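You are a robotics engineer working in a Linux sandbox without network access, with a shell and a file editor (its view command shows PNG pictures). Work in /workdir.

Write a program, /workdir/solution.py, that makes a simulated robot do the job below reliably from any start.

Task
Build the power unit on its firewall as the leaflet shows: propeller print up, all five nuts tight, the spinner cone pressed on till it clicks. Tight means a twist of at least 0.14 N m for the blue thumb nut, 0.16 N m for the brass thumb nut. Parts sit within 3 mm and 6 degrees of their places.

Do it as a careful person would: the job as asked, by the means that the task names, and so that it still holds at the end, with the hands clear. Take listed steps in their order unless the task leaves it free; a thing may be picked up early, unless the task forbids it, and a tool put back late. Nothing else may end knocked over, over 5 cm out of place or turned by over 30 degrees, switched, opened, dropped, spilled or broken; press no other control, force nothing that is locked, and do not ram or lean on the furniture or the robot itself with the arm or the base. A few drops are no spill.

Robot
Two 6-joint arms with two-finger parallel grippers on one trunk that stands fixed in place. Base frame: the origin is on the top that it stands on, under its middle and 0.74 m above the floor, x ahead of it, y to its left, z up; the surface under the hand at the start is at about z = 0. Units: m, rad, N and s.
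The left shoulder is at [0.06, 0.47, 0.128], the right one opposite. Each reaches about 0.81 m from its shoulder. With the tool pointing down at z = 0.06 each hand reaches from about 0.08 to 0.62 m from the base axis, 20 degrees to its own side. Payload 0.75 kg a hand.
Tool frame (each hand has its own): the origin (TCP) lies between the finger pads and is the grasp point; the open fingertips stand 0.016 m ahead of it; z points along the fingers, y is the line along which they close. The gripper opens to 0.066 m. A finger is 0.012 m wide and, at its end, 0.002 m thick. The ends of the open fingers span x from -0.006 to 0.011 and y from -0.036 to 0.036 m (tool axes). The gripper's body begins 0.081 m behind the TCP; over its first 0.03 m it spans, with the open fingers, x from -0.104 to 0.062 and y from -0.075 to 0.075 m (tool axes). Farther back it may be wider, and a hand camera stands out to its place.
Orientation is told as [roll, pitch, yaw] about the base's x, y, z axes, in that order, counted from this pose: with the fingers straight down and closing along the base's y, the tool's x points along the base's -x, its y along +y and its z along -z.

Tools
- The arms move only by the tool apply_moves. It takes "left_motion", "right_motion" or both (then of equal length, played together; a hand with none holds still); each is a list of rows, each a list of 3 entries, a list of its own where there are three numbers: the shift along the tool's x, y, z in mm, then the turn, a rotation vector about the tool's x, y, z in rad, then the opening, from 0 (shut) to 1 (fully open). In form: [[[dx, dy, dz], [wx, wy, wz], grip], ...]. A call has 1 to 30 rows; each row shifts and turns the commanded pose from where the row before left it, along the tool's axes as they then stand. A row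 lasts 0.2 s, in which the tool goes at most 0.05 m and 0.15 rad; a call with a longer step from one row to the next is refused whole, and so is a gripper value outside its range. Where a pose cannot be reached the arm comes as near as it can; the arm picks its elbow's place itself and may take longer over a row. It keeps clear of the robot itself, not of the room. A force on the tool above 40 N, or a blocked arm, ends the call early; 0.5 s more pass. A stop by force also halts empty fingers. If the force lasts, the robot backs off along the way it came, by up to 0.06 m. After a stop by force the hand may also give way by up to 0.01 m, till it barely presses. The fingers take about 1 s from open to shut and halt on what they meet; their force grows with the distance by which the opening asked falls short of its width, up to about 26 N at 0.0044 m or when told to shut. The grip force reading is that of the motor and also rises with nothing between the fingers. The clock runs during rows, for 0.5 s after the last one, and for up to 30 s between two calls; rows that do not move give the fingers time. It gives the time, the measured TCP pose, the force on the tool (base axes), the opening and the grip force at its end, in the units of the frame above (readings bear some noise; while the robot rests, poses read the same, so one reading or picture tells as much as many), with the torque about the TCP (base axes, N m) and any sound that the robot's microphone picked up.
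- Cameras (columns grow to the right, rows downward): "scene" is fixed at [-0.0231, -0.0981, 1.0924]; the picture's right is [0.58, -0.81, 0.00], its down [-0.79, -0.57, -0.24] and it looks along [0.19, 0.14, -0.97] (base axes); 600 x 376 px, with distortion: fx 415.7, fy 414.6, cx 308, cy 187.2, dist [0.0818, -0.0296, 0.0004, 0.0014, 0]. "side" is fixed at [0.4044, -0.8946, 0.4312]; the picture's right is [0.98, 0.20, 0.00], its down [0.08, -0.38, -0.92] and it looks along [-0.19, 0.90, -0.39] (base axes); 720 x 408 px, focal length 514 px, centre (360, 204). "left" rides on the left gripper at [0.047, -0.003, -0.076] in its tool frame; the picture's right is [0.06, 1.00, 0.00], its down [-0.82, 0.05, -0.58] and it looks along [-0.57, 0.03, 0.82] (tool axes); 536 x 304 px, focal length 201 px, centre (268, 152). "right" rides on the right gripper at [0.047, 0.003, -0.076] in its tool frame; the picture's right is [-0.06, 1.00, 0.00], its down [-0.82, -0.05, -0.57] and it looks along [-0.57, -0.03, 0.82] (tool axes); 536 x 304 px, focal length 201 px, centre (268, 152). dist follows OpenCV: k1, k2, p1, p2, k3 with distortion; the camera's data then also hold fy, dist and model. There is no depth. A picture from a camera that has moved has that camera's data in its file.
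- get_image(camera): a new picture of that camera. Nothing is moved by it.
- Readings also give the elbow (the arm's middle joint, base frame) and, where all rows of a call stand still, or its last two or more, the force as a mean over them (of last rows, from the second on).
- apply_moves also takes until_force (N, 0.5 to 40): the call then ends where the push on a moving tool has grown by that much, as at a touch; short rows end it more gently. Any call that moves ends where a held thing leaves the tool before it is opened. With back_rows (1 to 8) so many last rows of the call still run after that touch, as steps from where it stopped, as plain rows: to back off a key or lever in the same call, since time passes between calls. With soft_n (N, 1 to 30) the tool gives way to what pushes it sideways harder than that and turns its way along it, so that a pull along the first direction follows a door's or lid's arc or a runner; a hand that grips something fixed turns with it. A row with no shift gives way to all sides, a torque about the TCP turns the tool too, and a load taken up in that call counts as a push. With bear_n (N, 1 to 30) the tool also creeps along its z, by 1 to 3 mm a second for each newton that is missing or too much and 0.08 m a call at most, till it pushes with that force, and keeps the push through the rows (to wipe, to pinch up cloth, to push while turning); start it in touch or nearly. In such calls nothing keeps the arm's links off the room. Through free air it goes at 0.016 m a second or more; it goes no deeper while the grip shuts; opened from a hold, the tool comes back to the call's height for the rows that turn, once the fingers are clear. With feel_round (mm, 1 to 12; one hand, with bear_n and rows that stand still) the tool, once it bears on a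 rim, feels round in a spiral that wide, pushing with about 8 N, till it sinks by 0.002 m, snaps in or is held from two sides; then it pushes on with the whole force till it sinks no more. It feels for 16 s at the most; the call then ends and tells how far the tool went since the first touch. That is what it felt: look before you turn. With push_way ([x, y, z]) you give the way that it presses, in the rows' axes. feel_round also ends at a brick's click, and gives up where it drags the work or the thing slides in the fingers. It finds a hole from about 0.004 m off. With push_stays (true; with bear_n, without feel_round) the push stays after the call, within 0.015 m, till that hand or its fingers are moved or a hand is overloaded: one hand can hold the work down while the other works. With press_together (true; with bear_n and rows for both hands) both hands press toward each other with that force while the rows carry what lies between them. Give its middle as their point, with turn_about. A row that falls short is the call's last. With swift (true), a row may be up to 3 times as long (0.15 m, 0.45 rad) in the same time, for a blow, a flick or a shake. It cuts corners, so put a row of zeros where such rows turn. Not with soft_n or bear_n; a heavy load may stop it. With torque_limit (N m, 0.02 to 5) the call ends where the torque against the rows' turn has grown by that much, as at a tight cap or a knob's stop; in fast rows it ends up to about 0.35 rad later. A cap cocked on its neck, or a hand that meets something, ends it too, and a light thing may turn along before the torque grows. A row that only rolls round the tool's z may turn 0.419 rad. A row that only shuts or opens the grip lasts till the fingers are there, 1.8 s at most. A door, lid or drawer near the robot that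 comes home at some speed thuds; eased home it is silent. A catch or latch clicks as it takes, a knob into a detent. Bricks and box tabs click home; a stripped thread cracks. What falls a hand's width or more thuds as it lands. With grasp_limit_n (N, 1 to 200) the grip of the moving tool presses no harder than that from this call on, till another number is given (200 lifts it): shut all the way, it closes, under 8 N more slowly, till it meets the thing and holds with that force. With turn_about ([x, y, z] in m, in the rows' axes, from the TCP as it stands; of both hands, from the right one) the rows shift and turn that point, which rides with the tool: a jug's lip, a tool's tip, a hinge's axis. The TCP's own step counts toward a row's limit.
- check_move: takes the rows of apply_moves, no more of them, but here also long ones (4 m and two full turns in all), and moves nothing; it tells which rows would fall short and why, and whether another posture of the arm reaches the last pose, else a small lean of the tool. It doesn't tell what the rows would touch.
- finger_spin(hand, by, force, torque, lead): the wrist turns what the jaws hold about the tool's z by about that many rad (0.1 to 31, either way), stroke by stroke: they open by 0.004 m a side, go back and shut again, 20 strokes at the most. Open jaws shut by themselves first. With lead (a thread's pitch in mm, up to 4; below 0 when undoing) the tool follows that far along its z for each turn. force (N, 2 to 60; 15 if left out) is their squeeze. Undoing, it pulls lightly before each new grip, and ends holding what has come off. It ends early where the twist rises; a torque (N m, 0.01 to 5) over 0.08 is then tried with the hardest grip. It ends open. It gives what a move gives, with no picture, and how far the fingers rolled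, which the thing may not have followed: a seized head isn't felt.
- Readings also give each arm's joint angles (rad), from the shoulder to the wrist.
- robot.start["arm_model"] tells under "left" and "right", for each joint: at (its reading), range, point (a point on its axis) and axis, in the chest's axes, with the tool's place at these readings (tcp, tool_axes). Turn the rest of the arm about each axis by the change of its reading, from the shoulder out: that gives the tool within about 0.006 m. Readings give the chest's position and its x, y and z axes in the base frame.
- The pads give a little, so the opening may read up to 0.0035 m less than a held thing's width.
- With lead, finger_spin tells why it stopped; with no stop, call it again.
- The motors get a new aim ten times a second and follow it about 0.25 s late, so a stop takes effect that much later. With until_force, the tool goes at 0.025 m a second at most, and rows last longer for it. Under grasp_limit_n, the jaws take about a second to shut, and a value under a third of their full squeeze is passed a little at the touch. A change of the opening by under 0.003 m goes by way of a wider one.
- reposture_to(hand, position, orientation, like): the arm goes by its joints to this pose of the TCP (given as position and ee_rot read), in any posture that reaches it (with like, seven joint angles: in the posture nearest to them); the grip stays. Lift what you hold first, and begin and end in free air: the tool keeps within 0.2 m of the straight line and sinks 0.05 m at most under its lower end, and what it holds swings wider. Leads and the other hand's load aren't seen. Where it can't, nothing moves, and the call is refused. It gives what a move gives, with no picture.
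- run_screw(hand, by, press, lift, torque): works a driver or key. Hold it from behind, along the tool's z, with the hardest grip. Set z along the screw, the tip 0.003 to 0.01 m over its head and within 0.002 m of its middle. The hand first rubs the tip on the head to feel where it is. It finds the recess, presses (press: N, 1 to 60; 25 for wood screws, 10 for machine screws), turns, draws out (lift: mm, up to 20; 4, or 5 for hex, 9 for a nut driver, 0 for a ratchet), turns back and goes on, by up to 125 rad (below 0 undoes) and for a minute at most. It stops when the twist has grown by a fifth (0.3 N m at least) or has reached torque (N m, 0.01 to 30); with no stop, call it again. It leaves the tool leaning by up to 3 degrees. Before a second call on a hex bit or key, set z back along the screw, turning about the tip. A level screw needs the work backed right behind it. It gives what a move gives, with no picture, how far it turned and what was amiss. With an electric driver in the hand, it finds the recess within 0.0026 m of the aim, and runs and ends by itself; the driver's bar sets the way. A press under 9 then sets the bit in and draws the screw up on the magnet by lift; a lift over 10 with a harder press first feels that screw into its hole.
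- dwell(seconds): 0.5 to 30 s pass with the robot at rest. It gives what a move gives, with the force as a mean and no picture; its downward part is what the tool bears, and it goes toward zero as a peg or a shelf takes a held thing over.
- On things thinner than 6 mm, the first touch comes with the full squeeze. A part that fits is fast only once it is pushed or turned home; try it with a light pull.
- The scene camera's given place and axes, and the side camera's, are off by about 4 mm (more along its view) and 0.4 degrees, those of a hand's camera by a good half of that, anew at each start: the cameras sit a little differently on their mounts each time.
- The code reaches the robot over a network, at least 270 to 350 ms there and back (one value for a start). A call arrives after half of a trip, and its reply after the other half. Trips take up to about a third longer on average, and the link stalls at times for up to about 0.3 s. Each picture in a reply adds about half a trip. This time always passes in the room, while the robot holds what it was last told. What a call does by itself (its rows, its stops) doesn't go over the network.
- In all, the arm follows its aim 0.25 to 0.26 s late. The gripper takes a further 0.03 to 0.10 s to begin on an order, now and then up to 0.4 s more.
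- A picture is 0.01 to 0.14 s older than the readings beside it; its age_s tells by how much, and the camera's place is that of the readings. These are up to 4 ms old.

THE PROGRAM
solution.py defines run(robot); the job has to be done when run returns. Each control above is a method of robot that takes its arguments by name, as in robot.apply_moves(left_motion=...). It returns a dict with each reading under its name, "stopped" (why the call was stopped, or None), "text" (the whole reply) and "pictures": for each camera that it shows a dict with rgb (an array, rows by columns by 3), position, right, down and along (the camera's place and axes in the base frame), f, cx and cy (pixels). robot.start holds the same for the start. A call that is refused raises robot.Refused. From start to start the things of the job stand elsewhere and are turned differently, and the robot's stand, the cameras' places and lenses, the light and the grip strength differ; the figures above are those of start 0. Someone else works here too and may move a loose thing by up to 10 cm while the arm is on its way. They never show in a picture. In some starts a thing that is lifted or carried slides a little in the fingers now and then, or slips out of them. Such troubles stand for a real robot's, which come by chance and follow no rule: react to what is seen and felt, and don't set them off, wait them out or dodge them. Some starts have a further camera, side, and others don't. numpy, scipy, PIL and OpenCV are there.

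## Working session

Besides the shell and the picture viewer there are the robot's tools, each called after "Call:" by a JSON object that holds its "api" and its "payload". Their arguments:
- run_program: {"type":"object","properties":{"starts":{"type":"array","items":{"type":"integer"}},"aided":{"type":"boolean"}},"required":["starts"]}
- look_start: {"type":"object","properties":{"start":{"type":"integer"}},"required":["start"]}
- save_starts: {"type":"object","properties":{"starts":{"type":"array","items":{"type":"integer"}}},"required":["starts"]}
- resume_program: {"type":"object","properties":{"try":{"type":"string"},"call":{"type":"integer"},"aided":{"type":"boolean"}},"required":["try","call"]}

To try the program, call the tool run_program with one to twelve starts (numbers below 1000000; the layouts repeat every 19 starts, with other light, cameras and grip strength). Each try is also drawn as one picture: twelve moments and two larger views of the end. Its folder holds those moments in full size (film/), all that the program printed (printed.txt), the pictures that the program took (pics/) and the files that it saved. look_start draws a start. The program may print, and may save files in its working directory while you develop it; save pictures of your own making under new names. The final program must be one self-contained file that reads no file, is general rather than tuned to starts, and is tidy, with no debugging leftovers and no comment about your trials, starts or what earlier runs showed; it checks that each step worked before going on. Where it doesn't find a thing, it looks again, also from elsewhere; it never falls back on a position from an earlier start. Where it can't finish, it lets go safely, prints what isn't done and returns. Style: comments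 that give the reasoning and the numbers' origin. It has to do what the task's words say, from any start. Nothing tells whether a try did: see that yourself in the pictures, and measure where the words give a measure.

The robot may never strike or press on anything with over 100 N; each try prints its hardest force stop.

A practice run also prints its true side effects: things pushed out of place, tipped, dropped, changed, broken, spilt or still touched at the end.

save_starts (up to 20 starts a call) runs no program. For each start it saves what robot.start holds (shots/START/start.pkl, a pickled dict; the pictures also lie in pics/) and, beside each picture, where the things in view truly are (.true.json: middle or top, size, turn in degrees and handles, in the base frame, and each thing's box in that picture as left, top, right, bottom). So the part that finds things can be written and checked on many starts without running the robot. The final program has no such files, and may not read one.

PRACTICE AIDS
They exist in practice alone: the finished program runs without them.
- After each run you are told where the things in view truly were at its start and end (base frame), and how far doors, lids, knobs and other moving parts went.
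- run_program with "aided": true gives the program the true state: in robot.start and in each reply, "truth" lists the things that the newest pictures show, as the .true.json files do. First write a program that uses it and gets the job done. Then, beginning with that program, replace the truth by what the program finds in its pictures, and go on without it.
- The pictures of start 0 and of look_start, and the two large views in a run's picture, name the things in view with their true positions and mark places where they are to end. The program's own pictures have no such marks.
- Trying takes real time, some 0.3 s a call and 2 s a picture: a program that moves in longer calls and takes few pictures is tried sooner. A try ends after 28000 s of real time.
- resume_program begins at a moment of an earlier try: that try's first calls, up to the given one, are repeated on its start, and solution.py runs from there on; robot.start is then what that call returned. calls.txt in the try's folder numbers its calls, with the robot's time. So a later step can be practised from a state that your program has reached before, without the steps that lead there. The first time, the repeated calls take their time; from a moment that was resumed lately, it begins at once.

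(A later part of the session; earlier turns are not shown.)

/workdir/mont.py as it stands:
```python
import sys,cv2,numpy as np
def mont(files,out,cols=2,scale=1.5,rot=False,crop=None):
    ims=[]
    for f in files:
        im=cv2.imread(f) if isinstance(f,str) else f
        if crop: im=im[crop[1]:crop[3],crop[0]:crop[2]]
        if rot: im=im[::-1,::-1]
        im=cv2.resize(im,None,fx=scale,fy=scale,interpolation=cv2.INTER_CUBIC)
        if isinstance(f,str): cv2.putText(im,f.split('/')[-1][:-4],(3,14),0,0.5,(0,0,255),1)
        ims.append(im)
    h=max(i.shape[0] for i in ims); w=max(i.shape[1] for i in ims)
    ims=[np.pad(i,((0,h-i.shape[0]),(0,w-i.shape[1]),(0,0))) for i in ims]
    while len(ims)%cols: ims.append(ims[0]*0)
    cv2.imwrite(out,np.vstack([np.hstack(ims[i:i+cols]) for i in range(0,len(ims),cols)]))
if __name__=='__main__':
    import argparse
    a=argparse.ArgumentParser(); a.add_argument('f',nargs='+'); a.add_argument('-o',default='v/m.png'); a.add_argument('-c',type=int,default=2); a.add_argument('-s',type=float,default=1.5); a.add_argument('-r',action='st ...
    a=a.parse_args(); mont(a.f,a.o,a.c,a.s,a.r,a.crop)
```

```bash
cd /workdir; cat src/d_view.py dev/t_base.py
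```

```text
# ------------------------------------------------------------------------------------------------
# Pictures. Each one is matched to the board's ruling and the firewall's edges to get its true pose.
# ------------------------------------------------------------------------------------------------
def sample(image, uv):
    """The image at fractional pixel positions, 0 outside it."""
    flat = uv.reshape(-1, 2).astype(np.float32)
    grid = np.vstack([flat, np.zeros((1024 - len(flat) % 1024, 2), np.float32)]).reshape(-1, 1024, 2)
    values = cv2.remap(image, grid, None, cv2.INTER_LINEAR)
    return values.reshape((-1,) + image.shape[2:])[:len(flat)].reshape(uv.shape[:-1] + image.shape[2:])


def blur(image, sigma):
    return cv2.GaussianBlur(image, (0, 0), sigma)


def peaks(profiles, offsets):
    """The place, to a fraction of a step, and the height of each row's maximum (0 at a row's end)."""
    i, k = profiles[:, 1:-1].argmax(1) + 1, np.arange(len(profiles))
    a, b, c = profiles[k, i - 1], profiles[k, i], profiles[k, i + 1]
    between = np.clip(0.5 * (a - c) / np.minimum(a - 2 * b + c, -1e-9), -0.5, 0.5)
    return offsets[i] + between * (offsets[1] - offsets[0]), b * ((b >= a) & (b >= c))


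def _ruling():
    """Points on the board's lines with the lines' directions, but for those under the stand."""
    rows = [(x, y, 0, 1) for x in np.arange(-3, 4) * GRID for y in np.arange(-0.43, 0.431, 0.01)]
    rows += [(x, y, 1, 0) for y in np.arange(-8, 9) * GRID for x in np.arange(-0.155, 0.156, 0.01)]
    rows = np.array(rows) + np.r_[BOARD_MIDDLE, 0, 0]
    rows = rows[(abs(rows[:, :2]) > BASE_HALF + 0.01).any(1)]
    return np.c_[rows[:, :2], np.full(len(rows), BOARD_TOP)], np.c_[rows[:, 2:], np.zeros(len(rows))]


def _ply_edges():
    """Points on the firewall's outline, anticlockwise, but for those under its two clamps."""
    points, ways = [], []
    for k in range(4):
        out, way = heading(k * np.pi / 2), heading((k + 1) * np.pi / 2)
        for s in np.arange(-0.048, 0.049, 0.004):
            if k % 2 == 0 or abs(s) > 0.014:
                points.append(out * PLY_HALF + way * s + PLY_TOP * EZ)
                ways.append(way)
    return np.array(points), np.array(ways)


RULING, PLY_EDGES = _ruling(), _ply_edges()


class View:
    """A hand camera's picture with the camera's true pose C."""

    def __init__(self, picture, C):
        self.rgb, self.C = picture["rgb"].astype(np.float32), C
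        self.f, self.centre = picture["f"], np.array([picture["cx"], picture["cy"]]) - 0.5
        self.size = np.array(self.rgb.shape[1::-1])
        self.hidden = np.zeros(self.rgb.shape[:2], np.uint8)

    def project(self, points, C=None):
        C = self.C if C is None else C
        local = (points - C[:3, 3]) @ C[:3, :3]
        return local[..., :2] / np.maximum(local[..., 2:], 1e-3) * self.f + self.centre

    def ray(self, uv):
        local = (np.asarray(uv, float) - self.centre) / self.f
        return np.concatenate([local, np.ones(local.shape[:-1] + (1,))], -1) @ self.C[:3, :3].T

    def on_plane(self, uv, z):
        ray = self.ray(uv)
        return self.C[:3, 3] + ray * ((z - self.C[2, 3]) / np.minimum(ray[..., 2:], -1e-3))

    def shows(self, uv, margin=2):
        inside = ((uv > margin) & (uv < self.size - 1 - margin)).all(-1)
        at = np.clip(uv + 0.5, 0, self.size - 1).astype(int)
        return inside & (self.hidden[at[..., 1], at[..., 0]] == 0)

    def across(self, image, points, ways, reach, along):
        """Profiles of the image across projected lines: those points that show, their pixels,
        the pixel normals (to the right of the way, seen from above), the offsets, the profiles."""
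        uv = self.project(points)
        keep = self.shows(uv) & (length(points - self.C[:3, 3]) < 0.55)
        points, uv = points[keep], uv[keep]
        tangent = unit(self.project(points + ways[keep] * MM) - uv)
        normal = np.c_[-tangent[:, 1], tangent[:, 0]]
        offsets = np.arange(-reach - 1, reach + 1.01, 0.5)
        grid = (uv[:, None, None] + offsets[:, None, None] * normal[:, None, None]
                + np.arange(-along, along + 1)[:, None] * tangent[:, None, None])
        return points, uv, normal, offsets, sample(image, grid).mean(2)


class BoardMatch:
    """Finds a view's camera pose from the ruling and the firewall, starting from a prediction."""

    def __init__(self, view):
        self.view = view
        # The ruling is thin, a few percent lighter than the grey board: a top-hat of the log image.
        grey = blur(np.log(view.rgb.mean(2) + 8), 0.8)
        lines = grey - cv2.morphologyEx(grey, cv2.MORPH_OPEN, np.ones((9, 9), np.uint8))
        smooth = np.log(blur(view.rgb, 1) + 8)
        tint = smooth - smooth.mean(2, keepdims=True)
        plain = (smooth.mean(2) > np.log(70)) & (abs(tint).max(2) < 0.15) & (view.hidden == 0)
        self.plain = cv2.erode(plain.astype(np.uint8), np.ones((7, 7), np.uint8))
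        self.lines = np.clip(lines - cv2.blur(lines, (15, 15)), -0.06, 0.06) * self.plain
        self.wood = blur(view.rgb[..., :2].mean(2) - view.rgb[..., 2], 0.6)

    def _matches(self, reach):
        points, uv, normal, offsets, profiles = self.view.across(self.lines, *RULING, reach, 4)
        where, height = peaks(profiles, offsets)
        keep = height > 0.008
        found = [points[keep], normal[keep], (uv + where[:, None] * normal)[keep], np.minimum(height[keep] / 0.03, 1)]
        points, uv, normal, offsets, profiles = self.view.across(self.wood, *PLY_EDGES, reach + 0.5, 2)
        where, height = peaks(profiles[:, :-2] - profiles[:, 2:], offsets[1:-1])
        keep = (height > 12) & self.view.shows(uv + (reach + 2) * normal) & self.view.shows(uv - (reach + 2) * normal)
        edges = [points[keep], normal[keep], (uv + where[:, None] * normal)[keep], np.ones(keep.sum())]
        return [np.concatenate(pair) for pair in zip(found, edges)]

    def _refine(self, C, predicted, firmness, reaches):
        view = self.view
        for reach in reaches:
            view.C = C
            points, normal, uv, weight = self._matches(reach)
            for _ in range(3):
                error = ((view.project(points, C) - uv) * normal).sum(1)
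                J = np.array([((view.project(points, nudged(C, d)) - uv) * normal).sum(1) - error
                              for d in 1e-5 * np.eye(6)]).T / 1e-5
                # 0.6 px of noise a point, and next to no say for points that are far off.
                W = weight / (1 + (error / max(reach / 2, 0.7)) ** 2) ** 2 / 0.6 ** 2
                information, slope = J.T @ (J * W[:, None]), J.T @ (W * error)
                step = -np.linalg.solve(information + firmness, slope + firmness @ difference(C, predicted))
                C = nudged(C, step)
        off = difference(C, predicted)
        support = (weight * np.exp(-2 * error ** 2)).sum()
        return support - min(off @ firmness @ off, 100) / 2, support, weight.sum(), C, information, slope + information @ step

    def _guesses(self, predicted, cov):
        """The likeliest of many poses drawn about the prediction, by a blurred copy of the lines."""
        view = self.view
        soft = blur(np.maximum(self.lines, 0), 1.5)
        soft = (soft - cv2.blur(soft, (17, 17))) * self.plain
        edge = length(np.dstack([cv2.Sobel(blur(self.wood, 1.5), -1, *d) for d in ((1, 0), (0, 1))]))
        edge = np.minimum(edge / 100, 1) * 0.02
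        draws = np.random.default_rng(0).multivariate_normal(np.zeros(6), cov, 2500, method="eigh")
        poses = np.array([nudged(predicted, x) for x in draws])
        scores = np.zeros(len(poses))
        for image, points in ((soft, RULING[0][::2]), (edge, PLY_EDGES[0][::2])):
            points = points[(abs(view.project(points, predicted) - view.centre) < view.centre + 20).all(1)]
            local = (points - poses[:, None, :3, 3]) @ poses[:, :3, :3]
            scores += sample(image, local[..., :2] / np.maximum(local[..., 2:], 1e-3) * view.f + view.centre).sum(1)
        return list(poses[np.argsort(-scores)[:6]])

    def fit(self, predicted, cov, guesses=None):
        """Sets the view's pose; gives what Calibration.add needs, or None if the match is poor."""
        firmness = np.linalg.inv(cov)
        sure = np.sqrt(np.trace(cov[:3, :3])) / 0.15 + np.sqrt(np.trace(cov[3:, 3:])) < 3 / self.view.f
        if sure:
            fits = [self._refine(predicted, predicted, firmness, (3, 2, 1.5))]
        else:
            guesses = guesses or [predicted] + self._guesses(predicted, cov)
            fits = [self._refine(C, predicted, firmness, (6, 4, 3, 2, 1.5)) for C in guesses]
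        _, support, total, C, information, slope = max(fits, key=lambda fit: fit[0])
        self.quality = sure, support, total
        good = support > (15 if sure else 70) and support > 0.65 * total
        self.view.C = C if good else predicted
        return (C, information, slope) if good else None

    def firewall_guesses(self, predicted):
        """Camera poses that put the firewall on a square of wood in a dark frame, if one shows."""
        view, step = self.view, 0.004
        view.C = predicted
        axis = np.arange(-0.3, 0.3, step)
        plane = np.stack(np.meshgrid(axis, axis, [PLY_TOP], indexing="ij"), -1)[:, :, 0]
        wood = sample(np.clip(self.wood / (view.rgb.mean(2) + 20) * 5 - 0.5, 0, 1), view.project(plane))
        inner, outer = int(2 * PLY_HALF / step) | 1, int(0.14 / step) | 1
        fill = cv2.blur(wood, (inner, inner))
        score = fill - (cv2.blur(wood, (outer, outer)) * outer ** 2 - fill * inner ** 2) / (outer ** 2 - inner ** 2)
        if score.max() < 0.45:
            return None
        middle = plane[np.unravel_index(score.argmax(), score.shape)]
        return nudged(predicted, np.r_[-middle[:2], 0, 0, 0, 0])




import pickle,time,os,sys,traceback
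LOG=[]
START=int(os.getcwd().split('start')[-1]) if 'start' in os.getcwd() else -1
OUT=open('out.txt','w',buffering=1) if START>=0 else sys.stdout
def P(*a): print(*a,file=OUT)
class Spy:
    def __init__(s,r): s.r=r; s.start=r.start; s.Refused=r.Refused; s.n=0; s.truth=r.start.get('truth')
    def __getattr__(s,n):
        def f(**k):
            o=getattr(s.r,n)(**k); s.n+=1; LOG.append((n,k,o))
            if o.get('truth'): s.truth=o['truth']
            return o
        return f
def look(arm,tag=''):
    pic=arm.robot.get_image(camera=arm.side)['pictures'][arm.side]
    q=arm.chain.solve(camera_pose(pic)@inverse(arm.cal.mount),arm.q)
    C,cov=arm.cal.predict(q); view=View(pic,C); m=BoardMatch(view); t=time.process_time()
    if not arm.cal.sightings:
        C1=m.firewall_guesses(C)
        J=np.zeros((6,3)); J[3:]=np.eye(3); J[:3]=np.cross(np.eye(3),C1[:3,3]-PLY_TOP*EZ).T
        cov1=J@J.T*0.045**2+np.diag([.003]*3+[.002]*3)**2
        r=m.fit(C,cov,[C1]+m._guesses(C1,cov1))
    else: r=m.fit(C,cov)
    if r: arm.cal.add(q,*r)
    d=difference(view.C,C)
    P(arm.robot.n,arm.side,'look',tag,m.quality[0],'%.0f/%.0f'%m.quality[1:],r is not None,(d[:3]/MM).round(1),(d[3:]/DEG).round(2))
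    LOG.append(('view',arm.side,dict(pic=pic,C=view.C,q=q,tool=view.C@inverse(arm.cal.eye()),opening=arm.opening,tag=tag,n=arm.robot.n,other={a.side:a.tool for a in ARMS.values()})))
    return view
ARMS={}
def base_pose(arm,x,y,z,yaw,lean=0):
    sg=1 if arm.side=='left' else -1
    return hand_pose(apply(arm.cal.foot(),[x,sg*y,z]),sg*yaw*DEG,lean*DEG)
def err(arm,M,tag=''):
    d=difference(arm.tool,M); P(arm.robot.n,'   err',tag,(d[:3]/MM).round(1),(d[3:]/DEG).round(1),'F',arm.reply[arm.side+'_force'],'open %.4f'%arm.opening,arm.servo.x[9:].round(2),arm.reply['stopped'] or '')
def to(arm,M):
    if not arm.line(*arm.arc(arm.tool,M)): P('STOP',arm.reply['stopped'],arm.reply['text'][-300:])
    err(arm,M)
def park(arm): to(arm,base_pose(arm,0.27,0.33,0.25,-40))
def setup(robot,sides=('left','right')):
    ARMS.update({s:Arm(robot,s,np.array([0.35,0.01])) for s in ('left','right')})
    for arm in ARMS.values(): park(arm)
    for s in sides:
        arm=ARMS[s]
        for p in [(0.30,0.12,0.22,-45),(0.30,0.10,0.18,-90),(0.30,0.23,0.19,-90,-12),(0.36,0.22,0.19,0,15),(0.25,0.22,0.19,0),(0.27,0.33,0.25,-40)]:
            to(arm,base_pose(arm,*p)); look(arm)
    return ARMS['left'],ARMS['right']
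def truths(robot,name,truth=None):
    st=[t for t in robot.start['truth'] if 'stand' in t['name']][0]
    return [(np.array(t['centre'])-np.r_[st['centre'][:2],0],t) for t in (truth or robot.start['truth']) if name in t['name']]
def run(robot):
    robot=Spy(robot); np.set_printoptions(suppress=True,linewidth=200)
    try: go(robot)
    except Exception: P(traceback.format_exc()); print('CRASH')
    finally: pickle.dump((robot.start,LOG),open('log.pkl','wb'))
def save(robot,name,extra=None):
    for a in ARMS.values(): a.robot=None
    pickle.dump(({s:a.__dict__ for s,a in ARMS.items()},robot.n,robot.start,robot.truth,extra),open('ck_%s.pkl'%name,'wb')) if 0 else None
    st={s:dict(q=a.q,grip=a.grip,servo={k:v for k,v in a.servo.__dict__.items() if k not in('chain','cal')},cal={k:v for k,v in a.cal.__dict__.items() if k!='chain'}) for s,a in ARMS.items()}
    pickle.dump((st,robot.n,robot.start,robot.truth,extra),open('ck_%s.pkl'%name,'wb'))
    for a in ARMS.values(): a.robot=robot
    P('CHECKPOINT',name,robot.n)
def load(robot,path):
    st,robot.n,start,robot.truth,extra=pickle.load(open('/workdir/runs/'+path,'rb'))
    now=robot.start; robot.start=start
    for s in st:
        a=ARMS[s]=Arm(robot,s,np.zeros(2)); a.cal.__dict__.update(st[s].pop('cal')); a.servo.__dict__.update(st[s].pop('servo')); a.__dict__.update(st[s])
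        if s+'_position' in now: a.note(now)
    return ARMS['left'],ARMS['right'],extra
def brief(r):
    return ' | '.join(l for l in r['text'].split('\n') if not l.startswith(('left_','right_','chest','left joints','right joints')))
```

```bash
cd /workdir; cat dev/t_e5.py dev/t_survey.py dev/mk.py dev/lv.py dev/mont.py dev/fake.py
```

```text
def grip_pose(tip,yaw,lean=0,x=0.002):
    return hand_pose(tip,yaw,lean)@pose([-x,0,-0.016])
def now(robot,name,p):
    c=truths(robot,name,robot.truth)
    return min(c,key=lambda c:length(c[0][:2]-p[:2])) if c else None
def tell(robot,name,p):
    c=now(robot,name,np.r_[p[:2],0]); P('      ',name,c and (c[0].round(4),c[1]['yaw'],c[1]['tilt'],c[1]['foot_top_z']))
def need(arm,p,el=0.6):
    for lean in range(0,50):
        q=arm.joints(grip_pose(p,bearing(p-arm.shoulder),lean*DEG))
        if q is not None and q[2]>el: return lean*DEG
def perr(arm,point,target,tag):
    P(arm.robot.n,'   perr',tag,((apply(arm.tool,point)-target)*1e3).round(1),'tilt',(swing(arm.want[:3,2],arm.tool[:3,2])[:2]/DEG).round(1),'F',arm.force,arm.reply['stopped'] or '')
def pick(arm,name,p,t,tipz,width,yaw=None,lean=0,x=0.002,load=0):
    robot=arm.robot
    for k in range(3):
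        y=bearing(p-arm.shoulder) if yaw is None else yaw(t)
        foot=t['foot_top_z'][0]; top=t['foot_top_z'][1]
        G=grip_pose([*p[:2],foot+tipz],y,lean,x); arm.lean=lean; arm.want=G
        up=raised(G,top+0.02-foot-tipz)
        if k==0:
            to(arm,raised(up,max(0.02,0.18-up[2,3]) if arm.joints(raised(up,max(0,0.18-up[2,3]))) is not None else 0.02)); arm.set_grip(width)
        arm.line(up); err(arm,up,'up'); look(arm,'pre '+name)
        n=now(robot,name,p) or (p,t)
        moved=length(n[0]-p)>0.002; p,t=n
        if not moved: break
    tip=np.array([x,0,0.016]); goal=apply(G,tip)
    arm.glide(tip,goal+0.006*EZ,0.008); perr(arm,tip,goal+0.006*EZ,'g1'); arm.glide(tip,goal); perr(arm,tip,goal,'g2')
    arm.set_grip(0); err(arm,G,'shut'); arm.servo.add_load(load)
    H=inverse(arm.tool)@pose([*p[:2],foot],turn(t['yaw']*DEG*EZ)); P('held',name,H[:3,3]*1e3,'force',arm.reply[arm.side+'_grasp_force'])
    H[1,3]=0 if lean==0 else H[1,3]
    arm.line(raised(G,0.03),raised(G,0.17-foot) if arm.joints(raised(G,0.17-foot)) is not None else raised(G,0.1-foot)); look(arm,'lift '+name)
    return H
def onto(arm,name,H,xy,top,seat,yaw=None,release=0.03,load=0):
    robot=arm.robot
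    if yaw is None: yaw=bearing(np.r_[xy,0]-arm.shoulder)
    def at(z):
        M=hand_pose([0,0,0],yaw,arm.lean); M[:3,3]=np.r_[xy,z]-M[:3,:3]@H[:3,3]; return M
    to(arm,at(top+0.026)); look(arm,'over '+name); arm.want=at(0); pt=H[:3,3]
    arm.line(at(top+0.012)); err(arm,at(top+0.012),'z12')
    for z in (0.007,0.003):
        g=np.r_[xy,min(top+z,apply(arm.tool,pt)[2]-0.001)]; arm.glide(pt,g); perr(arm,pt,g,'z%.3f'%z)
    look(arm,'near '+name)
    if seat is None: return at
    for z in ([top-0.008,seat] if seat<top-0.009 else [seat]):
        g=np.r_[xy,z]; arm.glide(pt,g,free=False); perr(arm,pt,g,'z%.3f'%z)
        if apply(arm.tool,pt)[2]-z>0.004:
            look(arm,'stuck '+name)
            arm.send([arm.servo.command]*3,bear_n=3,feel_round=3); P(brief(arm.reply)); perr(arm,pt,g,'felt')
    look(arm,'in '+name)
    if release:
        arm.rest_at(arm.tool); arm.set_grip(release); arm.servo.add_load(-load); arm.line(raised(arm.tool,top+0.04-arm.tool[2,3])); look(arm,'after '+name)
        tell(robot,name,xy)
    return at
def twist(arm): return float(arm.torque@read_pose(arm.reply,arm.side)[:3,2])
def screw(arm,name,xy,z,pitch,width):
    robot=arm.robot; tip=np.array([0,0,0.016])
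    def say(tag): P(robot.n,'   ',tag,'tip',((apply(arm.tool,tip)-np.r_[xy,0])*1e3).round(1),'want z %.1f'%(z*1e3),'roll %.2f'%arm.rolled,'tw %.3f'%twist(arm),'F',arm.force,'open',arm.opening,brief(arm.reply))
    def hold():
        arm.rest_at(hand_pose([*xy,z+0.016],yaw_of(arm.tool)))
    say('start'); look(arm,'screw'); tell(robot,name,xy)
    for k in range(14):
        q0=arm.rolled; done=not arm.roll(2.8-arm.rolled,torque_limit=0.12); z-=(arm.rolled-q0)/2/np.pi*pitch; say('turn'); 
        if k%2==0 or done: look(arm,'screw'); tell(robot,name,xy)
        if done: break
        hold(); arm.set_grip(width); arm.roll(-2.8-arm.rolled,torque_limit=0.2); say('back'); arm.set_grip(0)
    hold(); arm.set_grip(width); arm.roll(-0.9-arm.rolled); arm.set_grip(0); say('regrip')
    for k in range(8):
        arm.roll(0.06 if k<5 else 0.15,0.03); say('tighten')
    look(arm,'screw'); tell(robot,name,xy)
    arm.roll(-0.03); hold(); arm.set_grip(width+0.004); arm.line(raised(arm.tool,0.16-arm.tool[2,3]) if z<0.1 else raised(arm.tool,0.035)); look(arm,'screwed'); tell(robot,name,xy)
CUR=[None]
def choose(p,arm=None):
    arm=arm or min(ARMS.values(),key=lambda a:length((p-a.shoulder)[:2]))
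    if CUR[0] and arm is not CUR[0]: CUR[0].line(raised(CUR[0].tool,0.01)); park(CUR[0])
    CUR[0]=arm; return arm
def free_yaw(robot,arm,p,r):
    c=np.array([-0.0198,0]); obs=[q[:2] for n in('spacer','nut','cone','electric') for q,t in truths(robot,n) if length(q[:2]-p[:2])>0.003]+[c+[-0.09,y] for y in(.12,.18,.24,.3)]
    out=bearing(p-arm.shoulder)
    return max(out+np.arange(-90,91,10)*DEG,key=lambda y:min(0.025,min(length(o-p[:2]-s*r*heading(y+np.pi/2)[:2]) for o in obs for s in(1,-1)))-0.001*abs(y-out))
def stage1(robot,L,R):
    free=list(STUDS)
    for p,t in sorted(truths(robot,'spacer'),key=lambda c:-c[0][1]):
        arm=choose(p); xy=free.pop(int(np.argmax([s[1]*(1 if arm is L else -1) for s in free])))
        H=pick(arm,'spacer',p,t,0.011,0.03,lambda t:free_yaw(robot,arm,p,0.017),lean=need(arm,np.r_[xy,0.13])); onto(arm,'spacer',H,xy,0.075,0.035)
    p,t=truths(robot,'electric')[0]; arm=choose(p)
    want=bearing(-arm.shoulder); out=bearing(p-arm.shoulder)
    H=pick(arm,'electric',p,t,0.022,0.062,lambda t:out+wrap(t['yaw']*DEG-out,np.pi/2),load=2.3)
    rel=bearing((hand_pose([0,0,0],0)@H)[:3,0])
    onto(arm,'electric',H,np.zeros(2),0.075,0.059,yaw=want+wrap(-rel-want,np.pi/2),release=0.06,load=2.3)
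    arm.line(raised(arm.tool,0.06)); look(arm,'motor'); save(robot,'motor')
def stage2(robot,L,R):
    for (p,t),xy in zip(sorted(truths(robot,'blue'),key=lambda c:-c[0][1]),STUDS[[3,0]]):
        arm=choose(p,L); H=pick(arm,'blue',p,t,0.004,0.036,lambda t:free_yaw(robot,arm,p,0.02),x=0)
        at=onto(arm,'blue',H,xy,0.075,0.067,release=0)
        screw(arm,'blue',xy,0.072,0.0008,0.025)
    save(robot,'nuts')
def stage3(robot,L,R):
    for name,tipz,w,seat,rel,yaw in [('backplate',-0.003,0.066,0.105,0.06,None),('wooden',0.002,0.04,0.107,0.035,1),('washer',-0.003,0.04,0.121,0.035,None)]:
        p,t=truths(robot,name)[0]; arm=choose(p,R); out=bearing(p-arm.shoulder)
        H=pick(arm,name,p,t,tipz,w,(lambda t:out+wrap(t['yaw']*DEG-out,np.pi)) if yaw else None,lean=0 if yaw else need(arm,np.array([0,0,0.165])),x=0.003)
        onto(arm,name,H,np.zeros(2),0.137,seat,yaw=np.pi/2 if yaw else None,release=rel)
    save(robot,'washer')
    p,t=truths(robot,'brass')[0]; H=pick(R,'brass',p,t,0.004,0.04,x=0)
    onto(R,'brass',H,np.zeros(2),0.137,0.127,release=0); save(robot,'brass0',H)
    screw(R,'brass',np.zeros(2),apply(R.tool,[0,0,0.016])[2],0.00125,0.03)
    save(robot,'brass')
def go(robot):
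    L,R=setup(robot)
    stage1(robot,L,R); stage2(robot,L,R); stage3(robot,L,R)
import pickle,time
LOG=[]
class Spy:
    def __init__(s,r): s.r=r; s.start=r.start; s.Refused=r.Refused
    def __getattr__(s,n):
        def f(**k):
            o=getattr(s.r,n)(**k); LOG.append((n,k,o)); return o
        return f
def look(arm):
    pic=arm.robot.get_image(camera=arm.side)['pictures'][arm.side]
    q=arm.chain.solve(camera_pose(pic)@inverse(arm.cal.mount),arm.q)
    C,cov=arm.cal.predict(q); view=View(pic,C); m=BoardMatch(view); t=time.process_time()
    if not arm.cal.sightings:
        C1=m.firewall_guesses(C)
        J=np.zeros((6,3)); J[3:]=np.eye(3); J[:3]=np.cross(np.eye(3),C1[:3,3]-PLY_TOP*EZ).T
        cov1=J@J.T*0.045**2+np.diag([.003]*3+[.002]*3)**2
        r=m.fit(C,cov,[C1]+m._guesses(C1,cov1))
    else: r=m.fit(C,cov)
    if r: arm.cal.add(q,*r)
    d=difference(view.C,C)
    print(arm.side,'look',m.quality[0],'%.0f/%.0f'%m.quality[1:],r is not None,(d[:3]/MM).round(1),(d[3:]/DEG).round(2),'sd',(np.sqrt(np.diag(cov))[:3]/MM).round(1),'%.2f'%(time.process_time()-t))
    LOG.append(('view',arm.side,dict(pic=pic,C=view.C,q=q,tool=view.C@inverse(arm.cal.eye()),opening=arm.opening)))
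    return view
def run(robot):
    robot=Spy(robot); np.set_printoptions(suppress=True,linewidth=200)
    try: go(robot)
    finally: pickle.dump((robot.start,LOG),open('log.pkl','wb'))
def go(robot):
    arms={s:Arm(robot,s,np.array([0.35,0.01])) for s in ('left','right')}
    def base_pose(arm,x,y,z,yaw,lean=0):
        sg=1 if arm.side=='left' else -1
        return hand_pose(apply(arm.cal.foot(),[x,sg*y,z]),sg*yaw*DEG,lean*DEG)
    def to(arm,M):
        if not arm.line(*arm.arc(arm.tool,M)): print('STOP',arm.reply['stopped'],arm.reply['text'][-300:])
        d=difference(arm.tool,M); print('   err',(d[:3]/MM).round(1),(d[3:]/DEG).round(1),'drag',(arm.drag*1000).round(1))
    for arm in arms.values(): to(arm,base_pose(arm,0.27,0.33,0.25,-40))
    for arm in arms.values():
        for p in [(0.30,0.12,0.22,-45),(0.30,0.10,0.18,-90),(0.30,0.23,0.19,-90,-12),(0.30,0.36,0.19,-90),(0.33,0.50,0.19,-90),(0.46,0.36,0.19,0,0),(0.47,0.2,0.22,20,-10),(0.36,0.22,0.19,0,15),(0.25,0.22,0.19,0),(0.16,0.18,0.19,0,-12),(0.12,0.2,0.19,150),(0.27,0.33,0.25,-40)]:
            to(arm,base_pose(arm,*p)); look(arm)
        LOG.append(('cal',arm.side,arm.cal.x.copy()))
    # fine steps
    for arm in arms.values():
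        sg=1 if arm.side=='left' else -1
        for p in [(0.038,sg*0.038),(-0.038,sg*0.038)]:
            M=hand_pose([*p,0.13],-sg*55*DEG)
            if arm.joints(M) is None: continue
            to(arm,M); look(arm)
            for z in (0.11,0.105):
                M[2,3]=z
                for k in range(3):
                    arm.line(M); d=difference(arm.tool,M); print('   fine',z,(d[:3]/MM).round(2),(d[3:]/DEG).round(1),((arm.q-arm.joints(M))*1000).round(1))
            look(arm)
            arm.line(raised(M,0.04))
        to(arm,base_pose(arm,0.27,0.33,0.25,-40))
import sys,glob
parts=sorted(glob.glob('/workdir/src/*.py'))
txt=''.join(open(p).read() for p in parts)
open('/workdir/dev/core.py','w').write(txt)
if len(sys.argv)>1: txt+=''.join(open(a).read() for a in sys.argv[1:])
open('/workdir/solution.py','w').write(txt.rstrip()+'\n')
import sys; sys.path.insert(0,'/workdir/dev'); sys.path.insert(0,'/workdir')
from core import *
from mont import mont
import pickle
np.set_printoptions(precision=2,suppress=True,linewidth=220)
def views(run):
    st,LOG=pickle.load(open('/workdir/runs/'+run+'/log.pkl','rb'))
    out=[]
    for n,k,o in LOG:
        if n=='view':
            v=View(o['pic'],o['C']); v.__dict__.update(tag=o.get('tag',''),side=k,tool=o['tool'],opening=o['opening'],n=o.get('n'),other=o.get('other')); out.append(v)
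    return st,out
def bgr(v): return np.ascontiguousarray(v.rgb[...,::-1].astype(np.uint8))
def crop(v,p,half,size=240,gain=1):
    uv=v.project(np.array(p,float)); s=size/(2*half*v.f/max(((np.array(p)-v.C[:3,3])@v.C[:3,2]),0.02))
    A=np.array([[s,0,size/2-s*uv[0]],[0,s,size/2-s*uv[1]]])
    im=cv2.warpAffine(np.clip(bgr(v)*float(gain),0,255).astype(np.uint8),A,(size,size),flags=cv2.INTER_CUBIC)
    return im,A
def truths(st,name):
    s=[t for t in st['truth'] if 'stand' in t['name']][0]
    return [(np.array(t['centre'])-np.r_[s['centre'][:2],0],t) for t in st['truth'] if name in t['name']]
def ortho(v,T,a,b,c,ra,rb,s,step,gain=1.2,flip=False):
    A,B=np.meshgrid(np.arange(ra[0],ra[1],1/s),np.arange(rb[0],rb[1],1/s))
    if flip: B=B[::-1]
    P=np.zeros(A.shape+(3,)); P[...,a]=A*MM; P[...,b]=B*MM; P[...,3-a-b]=c*MM
    uv=v.project(apply(T,P)).astype(np.float32)
    im=np.clip(cv2.remap(v.rgb,uv,None,cv2.INTER_CUBIC)[...,::-1]*gain,0,255).astype(np.uint8).copy(); o=im.copy()
    for x in range(int(np.ceil(ra[0]/step))*step,ra[1],step):
        cv2.line(o,(int((x-ra[0])*s),0),(int((x-ra[0])*s),2000),(255,0,255) if x==0 else (0,200,0),1)
        for i in (im,o): cv2.putText(i,str(x),(int((x-ra[0])*s)+2,12),0,0.4,(255,0,0))
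    for x in range(int(np.ceil(rb[0]/step))*step,rb[1],step):
        y=int((x-rb[0])*s); y=im.shape[0]-1-y if flip else y
        cv2.line(o,(0,y),(2000,y),(255,0,255) if x==0 else (0,200,0),1)
        for i in (im,o): cv2.putText(i,str(x),(2,y-2),0,0.4,(255,0,0))
    return cv2.addWeighted(im,0.6,o,0.4,0)
def side(v,p,*a,**k):
    return ortho(v,pose(p,turn((bearing(p-v.C[:3,3])-np.pi/2)*EZ)),0,2,0,*a,flip=True,**k)
"""Dry run without pictures: a play-model arm, to catch plain errors and reach problems."""
import sys,pickle,json,glob,numpy as np,faulthandler; faulthandler.dump_traceback_later(40,exit=True)
sys.path.insert(0,'/workdir')
import solution as S
class Fake:
    Refused=type('Refused',(Exception,),{})
    def __init__(s,n):
        s.start=pickle.load(open(f'/workdir/shots/{n}/start.pkl','rb')); s.t=0
        s.start['truth']=json.load(open(glob.glob(f'/workdir/shots/{n}/pics/*scene*.true.json')[0]))['things']
        s.ch={k:S.Chain(s.start,k) for k in('left','right')}; s.q={k:np.array(s.start[k+'_joint angles'])[S.Chain.MOVING] for k in s.ch}
        s.M={k:s.ch[k].forward(s.q[k]) for k in s.ch}; s.g={k:.066 for k in s.ch}
    def apply_moves(s,**k):
        text=''
        for side,ch in s.ch.items():
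            for d,w,g in k.get(side+'_motion',[]):
                assert np.linalg.norm(d)<=50 and (np.linalg.norm(w)<=0.15 or (not any(d) and not any(w[:2]) and abs(w[2])<0.419)),(d,w)
                s.M[side]=s.M[side]@S.pose(np.array(d)*1e-3,S.turn(w)); c=ch.solve(s.M[side],s.q[side]); s.g[side]=g*.066; s.t+=.2
                if c is None or c[2]<0.25: text='out of reach'; print('REACH'); continue
                r=np.linalg.norm((ch.links(c)[1][5]-ch.points[1])[:2]); h=np.array([1,6.4+27*r,7,.6,3.5,1.5])*1e-3; m=np.array([0,-13*r,-2,0,0,0])*1e-3
                s.q[side]=np.clip(s.q[side],c-m-h,c-m+h); s.c=c
        o=dict(stopped=None,text=text,t=s.t); s.t+=.85
        for side,ch in s.ch.items():
            q=s.q[side]; F,pts,ax=ch.links(q); R=F[:3,:3]@S.DOWN.T; c=ch.solve(s.M[side],q); tq=-((q if c is None else c)-q)*S.Servo.SPRING
            o.update({side+'_position':F[:3,3],side+'_ee_rot':[np.arctan2(R[2,1],R[2,2]),-np.arcsin(R[2,0]),np.arctan2(R[1,0],R[0,0])],side+'_joint angles':np.insert(q,2,0),side+'_opening':s.g[side],side+'_grasp_force':0,
              side+'_force':np.linalg.solve(np.cross(ax[:3],pts[4]-pts[:3]),tq[:3]).round(1).tolist(),side+'_torque':np.linalg.solve(ax[3:],tq[3:]).round(2).tolist()})
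        return o
if __name__=='__main__':
    f=Fake(int(sys.argv[1])); c=[t['centre'] for t in f.start['truth'] if 'stand' in t['name']][0]
    def look(arm,tag=''): arm.cal.x[6:8]=-np.array(c[:2])
    S.look=look; S.save=lambda *a:None; S.pickle=type('p',(),{'dump':lambda *a:None}); S.run(f); print('time',f.t)cat: dev/mont.py: No such file or directory
```

```bash
cd /workdir; cat mont.py; grep -n "CHECKPOINT" runs/010_start8/out.txt; awk '/CHECKPOINT brass0/,0' runs/010_start8/out.txt | cut -c1-260 | head -70
```

```text
import sys,cv2,numpy as np
def mont(files,out,cols=2,scale=1.5,rot=False,crop=None):
    ims=[]
    for f in files:
        im=cv2.imread(f) if isinstance(f,str) else f
        if crop: im=im[crop[1]:crop[3],crop[0]:crop[2]]
        if rot: im=im[::-1,::-1]
        im=cv2.resize(im,None,fx=scale,fy=scale,interpolation=cv2.INTER_CUBIC)
        if isinstance(f,str): cv2.putText(im,f.split('/')[-1][:-4],(3,14),0,0.5,(0,0,255),1)
        ims.append(im)
    h=max(i.shape[0] for i in ims); w=max(i.shape[1] for i in ims)
    ims=[np.pad(i,((0,h-i.shape[0]),(0,w-i.shape[1]),(0,0))) for i in ims]
    while len(ims)%cols: ims.append(ims[0]*0)
    cv2.imwrite(out,np.vstack([np.hstack(ims[i:i+cols]) for i in range(0,len(ims),cols)]))
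if __name__=='__main__':
    import argparse
    a=argparse.ArgumentParser(); a.add_argument('f',nargs='+'); a.add_argument('-o',default='v/m.png'); a.add_argument('-c',type=int,default=2); a.add_argument('-s',type=float,default=1.5); a.add_argument('-r',action='store_true'); a.add_argument('--crop',type=lambda s:[int(x) for x in s.split(',')])
    a=a.parse_args(); mont(a.f,a.o,a.c,a.s,a.r,a.crop)
134:CHECKPOINT motor 146
249:CHECKPOINT nuts 300
314:CHECKPOINT washer 372
332:CHECKPOINT brass0 390
374:CHECKPOINT brass 450
CHECKPOINT brass0 390
390     start tip [  0.5   1.8 134.5] want z 134.5 roll 0.04 tw 0.018 F [ 8.5 14.2  5.5] open 0.023 t: 708.0
391 right look screw True 206/224 True [-0.1 -0.1  0. ] [-0.01 -0.01 -0.01]
       brass (array([0.   , 0.001, 0.135]), 119.0, 0, [0.129, 0.141])
392     turn tip [  0.   0. 134.] want z 133.9 roll 2.79 tw -0.026 F [3.8 6.6 0. ] open 0.023 t: 711.5
393 right look screw True 197/220 True [-0.7 -0.2  0. ] [ 0.07 -0.02  0.02]
       brass (array([0.   , 0.001, 0.134]), -39.0, 0, [0.128, 0.14])
396     back tip [  0.1   0.8 134.5] want z 133.9 roll -2.79 tw 0.022 F [1.1 1.3 0.6] open 0.0301 t: 718.1
398     turn tip [ -0.1   0.8 133.7] want z 132.8 roll 2.78 tw -0.044 F [ -6.4 -11.2  -4.3] open 0.023 t: 723.0
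401     back tip [ -0.3   0.5 131.8] want z 132.8 roll -2.79 tw -0.023 F [-0.8 -0.4 -2.4] open 0.0301 t: 729.0
403     turn tip [ -0.1   0.5 130.7] want z 131.7 roll 2.79 tw -0.058 F [3.2 4.3 0. ] open 0.0234 t: 734.5
404 right look screw True 202/221 True [-0.3 -0.2 -0. ] [ 0.03 -0.01  0.01]
       brass (array([0.   , 0.001, 0.132]), 41.0, 0, [0.126, 0.138])
407     back tip [  0.2   0.6 130.7] want z 131.7 roll -2.80 tw 0.065 F [ 6.1 10.9  3.7] open 0.0304 t: 741.3
409     turn tip [ -0.3   0.6 129.2] want z 130.6 roll 2.79 tw -0.065 F [ 5.9 10.1  2.3] open 0.0234 t: 746.8
412     back tip [  0.5  -0.3 129.3] want z 130.6 roll -2.79 tw -0.017 F [-4.1 -6.3 -5.3] open 0.0304 t: 752.8
414     turn tip [ -0.2   0.4 128.5] want z 129.5 roll 2.78 tw -0.061 F [ 2.   3.6 -0.4] open 0.023 t: 757.9
415 right look screw True 205/226 True [-0.3 -0.1 -0. ] [0.01 0.   0.02]
       brass (array([0.   , 0.001, 0.13 ]), 121.0, 0, [0.124, 0.136])
418     back tip [ -0.2   0.2 127.8] want z 129.5 roll -2.79 tw 0.035 F [ 6.2 11.8  3.1] open 0.0301 t: 764.5
420     turn tip [ -0.1   0.4 126.7] want z 128.4 roll 2.79 tw -0.057 F [ -8.  -12.8  -7.4] open 0.023 t: 770.0
423     back tip [  0.4   0.5 125. ] want z 128.4 roll -2.80 tw 0.014 F [ 0.   0.2 -2.7] open 0.0301 t: 776.2
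425     turn tip [ -0.2   0.6 124.2] want z 127.3 roll 2.79 tw -0.018 F [ 6.6 11.1  3.6] open 0.023 t: 781.1
426 right look screw True 195/217 True [-0.1 -0.1 -0.1] [ 0.01 -0.    0.03]
       brass (array([0.   , 0.001, 0.128]), -158.0, 0, [0.122, 0.134])
429     back tip [ -0.2   0.  125.3] want z 127.3 roll -2.79 tw 0.000 F [-1.3 -1.6 -2.3] open 0.0301 t: 787.7
431     turn tip [  0.5  -0.1 125.2] want z 127.0 roll -1.42 tw 0.238 F [-2.4 -5.   0.4] open 0.023 t: 790.9 | stopped in row 6 (right hand): the torque grew by the amount asked; the commanded pose is now the measured one
432 right look screw True 210/230 True [ 0.1 -0.1  0.1] [ 0.   -0.01 -0.  ]
       brass (array([0.   , 0.   , 0.127]), 122.0, 0, [0.121, 0.133])
436     regrip tip [ -0.2   1.1 127.9] want z 127.0 roll -0.91 tw -0.042 F [-1.04 -1.57 -2.61] open 0.023 t: 796.5
437     tighten tip [ -0.3   1.2 127.6] want z 127.0 roll -0.86 tw -0.169 F [ 1.   1.1 -0.8] open 0.023 t: 798.0
438     tighten tip [ -0.3   1.3 127.7] want z 127.0 roll -0.80 tw -0.313 F [7.2 9.9 0.8] open 0.023 t: 799.6
439     tighten tip [ -0.4   1.3 127.7] want z 127.0 roll -0.74 tw -0.314 F [ 5.6  6.5 -1.3] open 0.023 t: 801.0
440     tighten tip [ -0.3   1.3 127.8] want z 127.0 roll -0.69 tw -0.315 F [ 5.2  5.8 -1.5] open 0.023 t: 802.5
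441     tighten tip [ -0.    0.6 128. ] want z 127.0 roll -0.63 tw -0.272 F [ 8.7 15.   5.2] open 0.023 t: 804.0
442     tighten tip [ -0.1   0.3 128.1] want z 127.0 roll -0.47 tw -0.171 F [-2.2 -3.9 -3. ] open 0.023 t: 806.0
443     tighten tip [ -0.3   0.1 128.4] want z 127.0 roll -0.33 tw -0.374 F [-3.4 -6.6 -4. ] open 0.023 t: 808.1
444     tighten tip [ -1.2  -1.7 128.5] want z 127.0 roll -0.17 tw -0.230 F [-2.1 -4.9 -0.1] open 0.023 t: 810.4
445 right look screw True 212/232 True [-0.1 -0.2  0.1] [-0.01 -0.01 -0.01]
       brass (array([0.   , 0.001, 0.127]), 118.0, 0, [0.121, 0.133])
450 right look screwed True 237/258 True [-0.2 -0.1  0.1] [ 0.    0.   -0.01]
       brass (array([0.   , 0.001, 0.127]), 118.0, 0, [0.121, 0.133])
CHECKPOINT brass 450
```

```bash
cd /workdir; awk '/pre spacer/{f=1} f{print} /CHECKPOINT motor/{exit}' runs/010_start3/out.txt | grep -v " look " | cut -c1-200 | head -90
```

```text
31    perr g1 [ 1.1 -0.2  1.7] tilt [-0.6 -0.3] F [ 0.9 -1.8  3.7] 
32    perr g2 [0.5 0.2 1.3] tilt [-0.6 -0.2] F [ 1.3 -0.1  4.6] 
33    err shut [0.  0.3 0.6] [-0.6 -0.1 -0.3] F [1.4, 0.1, 6.2] open 0.0118 [-0.23 -0.02  1.26] 
held spacer [ 2.03480898 -0.0192728  27.57186258] force 33.1
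36    err  [ 1.7  0.6 -2.5] [ 0.5 -0.   0. ] F [-9.1, 12.1, -4.1] open 0.0118 [-0.31  0.08  1.47] 
38    err z12 [-0.3  0.5 -5.2] [ 0.6  0.2 -0.1] F [9.9, -11.6, 2.2] open 0.0118 [-0.31  0.05  1.44] 
39    perr z0.007 [-0.8  0.9 -4.9] tilt [0.6 0.2] F [  9.8 -13.4   2.9] 
40    perr z0.003 [-0.4  0.6 -2.8] tilt [0.5 0.1] F [ 6.3 -9.6  1.5] 
42    perr z0.067 [-0.1  0.4 -0.8] tilt [ 0.3 -0.1] F [  7.9 -11.    2.4] 
43    perr z0.035 [ 0.1 -0.7  4.4] tilt [-0.6 -0.6] F [ 2.9 -3.5  2.5] 
t: 97.3 | the left tool went since the first touch: [0.0007, -0.0007, -0.001] | stopped in row 3 (left hand): it sank and bears again, or is held from two sides; the commanded pose is now the measured
45    perr felt [ 1.  -1.5 -2.1] tilt [-0.6 -0.8] F [-0.93  1.91  6.45] stopped in row 3 (left hand): it sank and bears again, or is held from two sides; the commanded pose is now the measured one
       spacer (array([0.037, 0.036, 0.047]), 157.0, 0, [0.034, 0.059])
51    err  [0.8 0.7 6.1] [-2.  -0.2 -0.3] F [7.2, -3.8, 1.6] open 0.0297 [-0.37 -0.04  0.94] 
53    err up [ 0.1 -1.4  5.1] [-1.3 -0.3  0.1] F [1.5, -0.4, 3.7] open 0.0297 [-0.28 -0.01  1.05] 
55    perr g1 [ 0.3 -2.9  4.8] tilt [-1.2 -0.4] F [ 1.6 -1.   3.3] 
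56    perr g2 [-0.4 -2.4  3.2] tilt [-1.2 -0.4] F [ 1.6 -0.4  4.1] 
57    err shut [-0.4 -2.2  2.7] [-1.3 -0.5  0.1] F [1.7, -0.5, 5.6] open 0.0118 [-0.2   0.03  0.96] 
held spacer [ 2.96525799  2.77308563 29.56591675] force 32.6
60    err  [1.7 1.5 2.1] [ 0.3 -0.4  0.1] F [-4.6, 10.4, -2.5] open 0.0118 [-0.19  0.06  0.94] 
62    err z12 [-0.  -2.2 -0.7] [ 0.2 -0.5 -0.1] F [2.3, -3.2, 2.9] open 0.0118 [-0.21  0.13  1.  ] 
63    perr z0.007 [-0.9  0.1 -2. ] tilt [ 0.6 -0.3] F [ 2.2 -5.   2.7] 
64    perr z0.003 [-0.8  0.1 -1.3] tilt [ 0.5 -0.3] F [ 1.8 -4.   3.4] 
66    perr z0.067 [ 0.2 -0.5  2.3] tilt [ 0.1 -0.5] F [ 0.7 -1.3  4.5] 
67    perr z0.035 [ 0.3 -0.3  3. ] tilt [ 0.1 -0.4] F [ 1.5 -1.7  4.1] 
       spacer (array([-0.037,  0.038,  0.047]), 163.0, 0, [0.034, 0.059])
73    err  [0.2 0.8 2. ] [-0.5 -0.5 -0.2] F [4.4, -5.6, 2.8] open 0.0297 [-0.18  0.09  1.09] 
75    err up [-0.3  1.8  2.6] [-0.3 -0.6 -0.3] F [-2.1, -1.0, 3.9] open 0.0297 [-0.15  0.04  1.16] 
77    err up [ 1.2 -1.6  1.7] [-0.6 -0.6 -0.2] F [-1.6, 6.8, -0.2] open 0.0297 [-0.13 -0.    1.12] 
79    perr g1 [ 1.  -2.4  2.3] tilt [-1.4 -0.6] F [-0.8 -1.7  4.1] 
80    perr g2 [ 0.7 -1.4  1.5] tilt [-1.5 -0.6] F [ 0.6 -1.9  3.5] 
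81    err shut [ 0.4 -0.8  1.3] [-1.4 -0.7 -0.6] F [0.5, 0.3, 6.9] open 0.0118 [-0.09  0.05  1.08] 
held spacer [ 6.39232732 -0.0083503  27.5859639 ] force 33.1
84    err  [-1.1 -1.6 -2.7] [ 0.1  0.1 -0.3] F [-8.8, 15.6, -4.7] open 0.0118 [-0.17  0.05  1.17] 
86    err z12 [-0.9 -0.5 -4.8] [ 0.5  0.3 -0.1] F [10.6, -17.1, 2.4] open 0.0118 [-0.16  0.05  1.16] 
87    perr z0.007 [-0.8  0.9 -4.7] tilt [0.6 0.4] F [  9.7 -16.3   2.1] 
88    perr z0.003 [-0.3  0.1 -0.6] tilt [0.3 0.2] F [  9.1 -14.6   2.4] 
90    perr z0.067 [ 0.8 -1.5  7.5] tilt [-0.4 -0.2] F [  8.  -13.7   5.5] 
t: 181.1 | the left tool went since the first touch: [0.0027, -0.005, -0.0084] | stopped in row 3 (left hand): it sank and bears again, or is held from two sides; the commanded pose is now the measure
92    perr felt [ 4.2 -7.  -1.3] tilt [-1.9 -1.4] F [-0.13  1.    7.03] stopped in row 3 (left hand): it sank and bears again, or is held from two sides; the commanded pose is now the measured one
93    perr z0.035 [ 4.2 -7.2 30.7] tilt [-2.9 -2. ] F [ 5.7 -8.4 12.5] 
t: 201.3 | the left tool went since the first touch: [0.0013, -0.0023, -0.0009]
95    perr felt [ 5.5 -9.6 29.6] tilt [-3.5 -1.9] F [-2.09  3.45  6.91] 
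       spacer (array([ 0.04 , -0.043,  0.082]), -178.0, 32, [0.067, 0.098])
101    err  [ 1.5 -0.4  4.6] [-0.9 -0.7 -0.1] F [2.9, -7.7, 1.3] open 0.0297 [-0.14  0.07  1.11] 
103    err up [1.8 0.4 2.6] [-0.7 -0.7 -0.2] F [-0.5, -0.7, 4.3] open 0.0297 [-0.09  0.07  1.15] 
105    perr g1 [1.2 0.5 1.6] tilt [-0.5 -0.5] F [ 0.1 -0.8  4.6] 
106    perr g2 [ 1.2 -0.3  1.5] tilt [-0.4 -0.4] F [ 0.4 -0.6  3.9] 
107    err shut [0.9 0.2 0.4] [-0.2 -0.4 -0.5] F [1.1, 1.6, 4.6] open 0.0118 [-0.03  0.08  1.11] 
held spacer [ 3.01674429 -1.09735373 27.39061491] force 33.0
110    err  [-0.8  0.5 -3.1] [ 0.5  0.1 -0.1] F [-9.0, 16.4, -4.4] open 0.0118 [-0.07  0.1   1.12] 
112    err z12 [ 0.1 -0.9 -0.9] [ 0.3  0.2 -0.1] F [6.9, -14.2, 1.9] open 0.0118 [-0.07  0.13  1.11] 
113    perr z0.007 [-0.1  0.4 -4. ] tilt [0.5 0.3] F [  6.6 -17.3   3.1] 
114    perr z0.003 [-0.1  0.9 -4.2] tilt [0.5 0.3] F [  8.6 -16.1   1.4] 
116    perr z0.067 [ 0.2 -0.2 -0.5] tilt [0.1 0.1] F [  6.6 -12.6   2.3] 
117    perr z0.035 [-0.1 -0.5  6.8] tilt [-0.3  0. ] F [ 1.5 -4.   5. ] 
t: 243.6 | the left tool went since the first touch: [0.0001, -0.0002, -0.0039] | stopped in row 3 (left hand): it sank and bears again, or is held from two sides; the commanded pose is now the measur
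119    perr felt [ 0.2 -1.1 -1.5] tilt [-0.7 -0.3] F [-0.15  1.95  5.4 ] stopped in row 3 (left hand): it sank and bears again, or is held from two sides; the commanded pose is now the measured one
       spacer (array([-0.037, -0.038,  0.047]), -56.0, 0, [0.034, 0.059])
126    err  [-0.9  3.8  2.3] [-1.9 -0.4 -0.3] F [5.4, -3.9, 2.2] open 0.0297 [-0.1   0.08  0.95] 
127    err  [ 2.3  2.2 -2.8] [-0.2  0.1 -0.4] F [-2.1, -11.0, -4.0] open 0.0660 [-0.25 -0.29  1.28] 
129    err up [ 1.7  0.6 -2.2] [-0.4  0.1  0. ] F [1.7, 1.4, 3.2] open 0.0620 [-0.25 -0.25  1.2 ] 
131    perr g1 [-0.1  0.4 -0.9] tilt [-0.4 -0. ] F [0.8 1.3 3.7] 
132    perr g2 [-0.2  0.2 -1.7] tilt [-0.4 -0. ] F [0.7 1.6 2.6] 
133    err shut [-0.1  0.7 -2.1] [-0.2  0.1  0. ] F [1.2, 0.6, 6.3] open 0.0410 [-0.31 -0.2   1.09] 
held electric [ 2.57246791 -0.05128798 35.89398797] force 32.8
136    err  [0.5 1.4 6.2] [ 0.8 -0.2  0.1] F [-1.0, -1.6, -0.1] open 0.0410 [-0.3  -0.27  2.55] 
138    err z12 [0.4 0.7 1.1] [0.3 0.1 0. ] F [1.1, 2.3, 1.9] open 0.0408 [-0.3  -0.23  2.39] 
139    perr z0.007 [-0.3  0.1 -0.6] tilt [0.1 0.2] F [1.1 3.5 2.1] 
140    perr z0.003 [-0.5 -0.4 -0.3] tilt [0.1 0.3] F [2.6 7.4 8. ] 
142    perr z0.067 [ 0.5  0.9 10.4] tilt [ 1.  -0.4] F [-0.7 -0.8 12.4] 
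t: 293.9 | the right tool went since the first touch: [-0.0048, 0.0062, -0.0066] | stopped in row 3 (right hand): it sank and bears again, or is held from two sides; the commanded pose is now the meas
144    perr felt [-4.6  6.7  3.8] tilt [ 0.5 -0. ] F [-1.44 -1.57  4.91] stopped in row 3 (right hand): it sank and bears again, or is held from two sides; the commanded pose is now the measured one
145    perr z0.059 [-2.5  4.2 20.1] tilt [0.2 0.1] F [ -9.  -11.9  -5.8] 
t: 310.8 | the right tool went since the first touch: [0.0038, -0.0043, -0.0112] | stopped in row 3 (right hand): it sank and bears again, or is held from two sides; the commanded pose is now the meas
147    perr felt [1.4 0.1 0.8] tilt [0.  0.3] F [-1.61  0.21  3.97] stopped in row 3 (right hand): it sank and bears again, or is held from two sides; the commanded pose is now the measured one
       electric (array([0.   , 0.001, 0.098]), 12.0, 0, [0.059, 0.137])
CHECKPOINT motor 154
```

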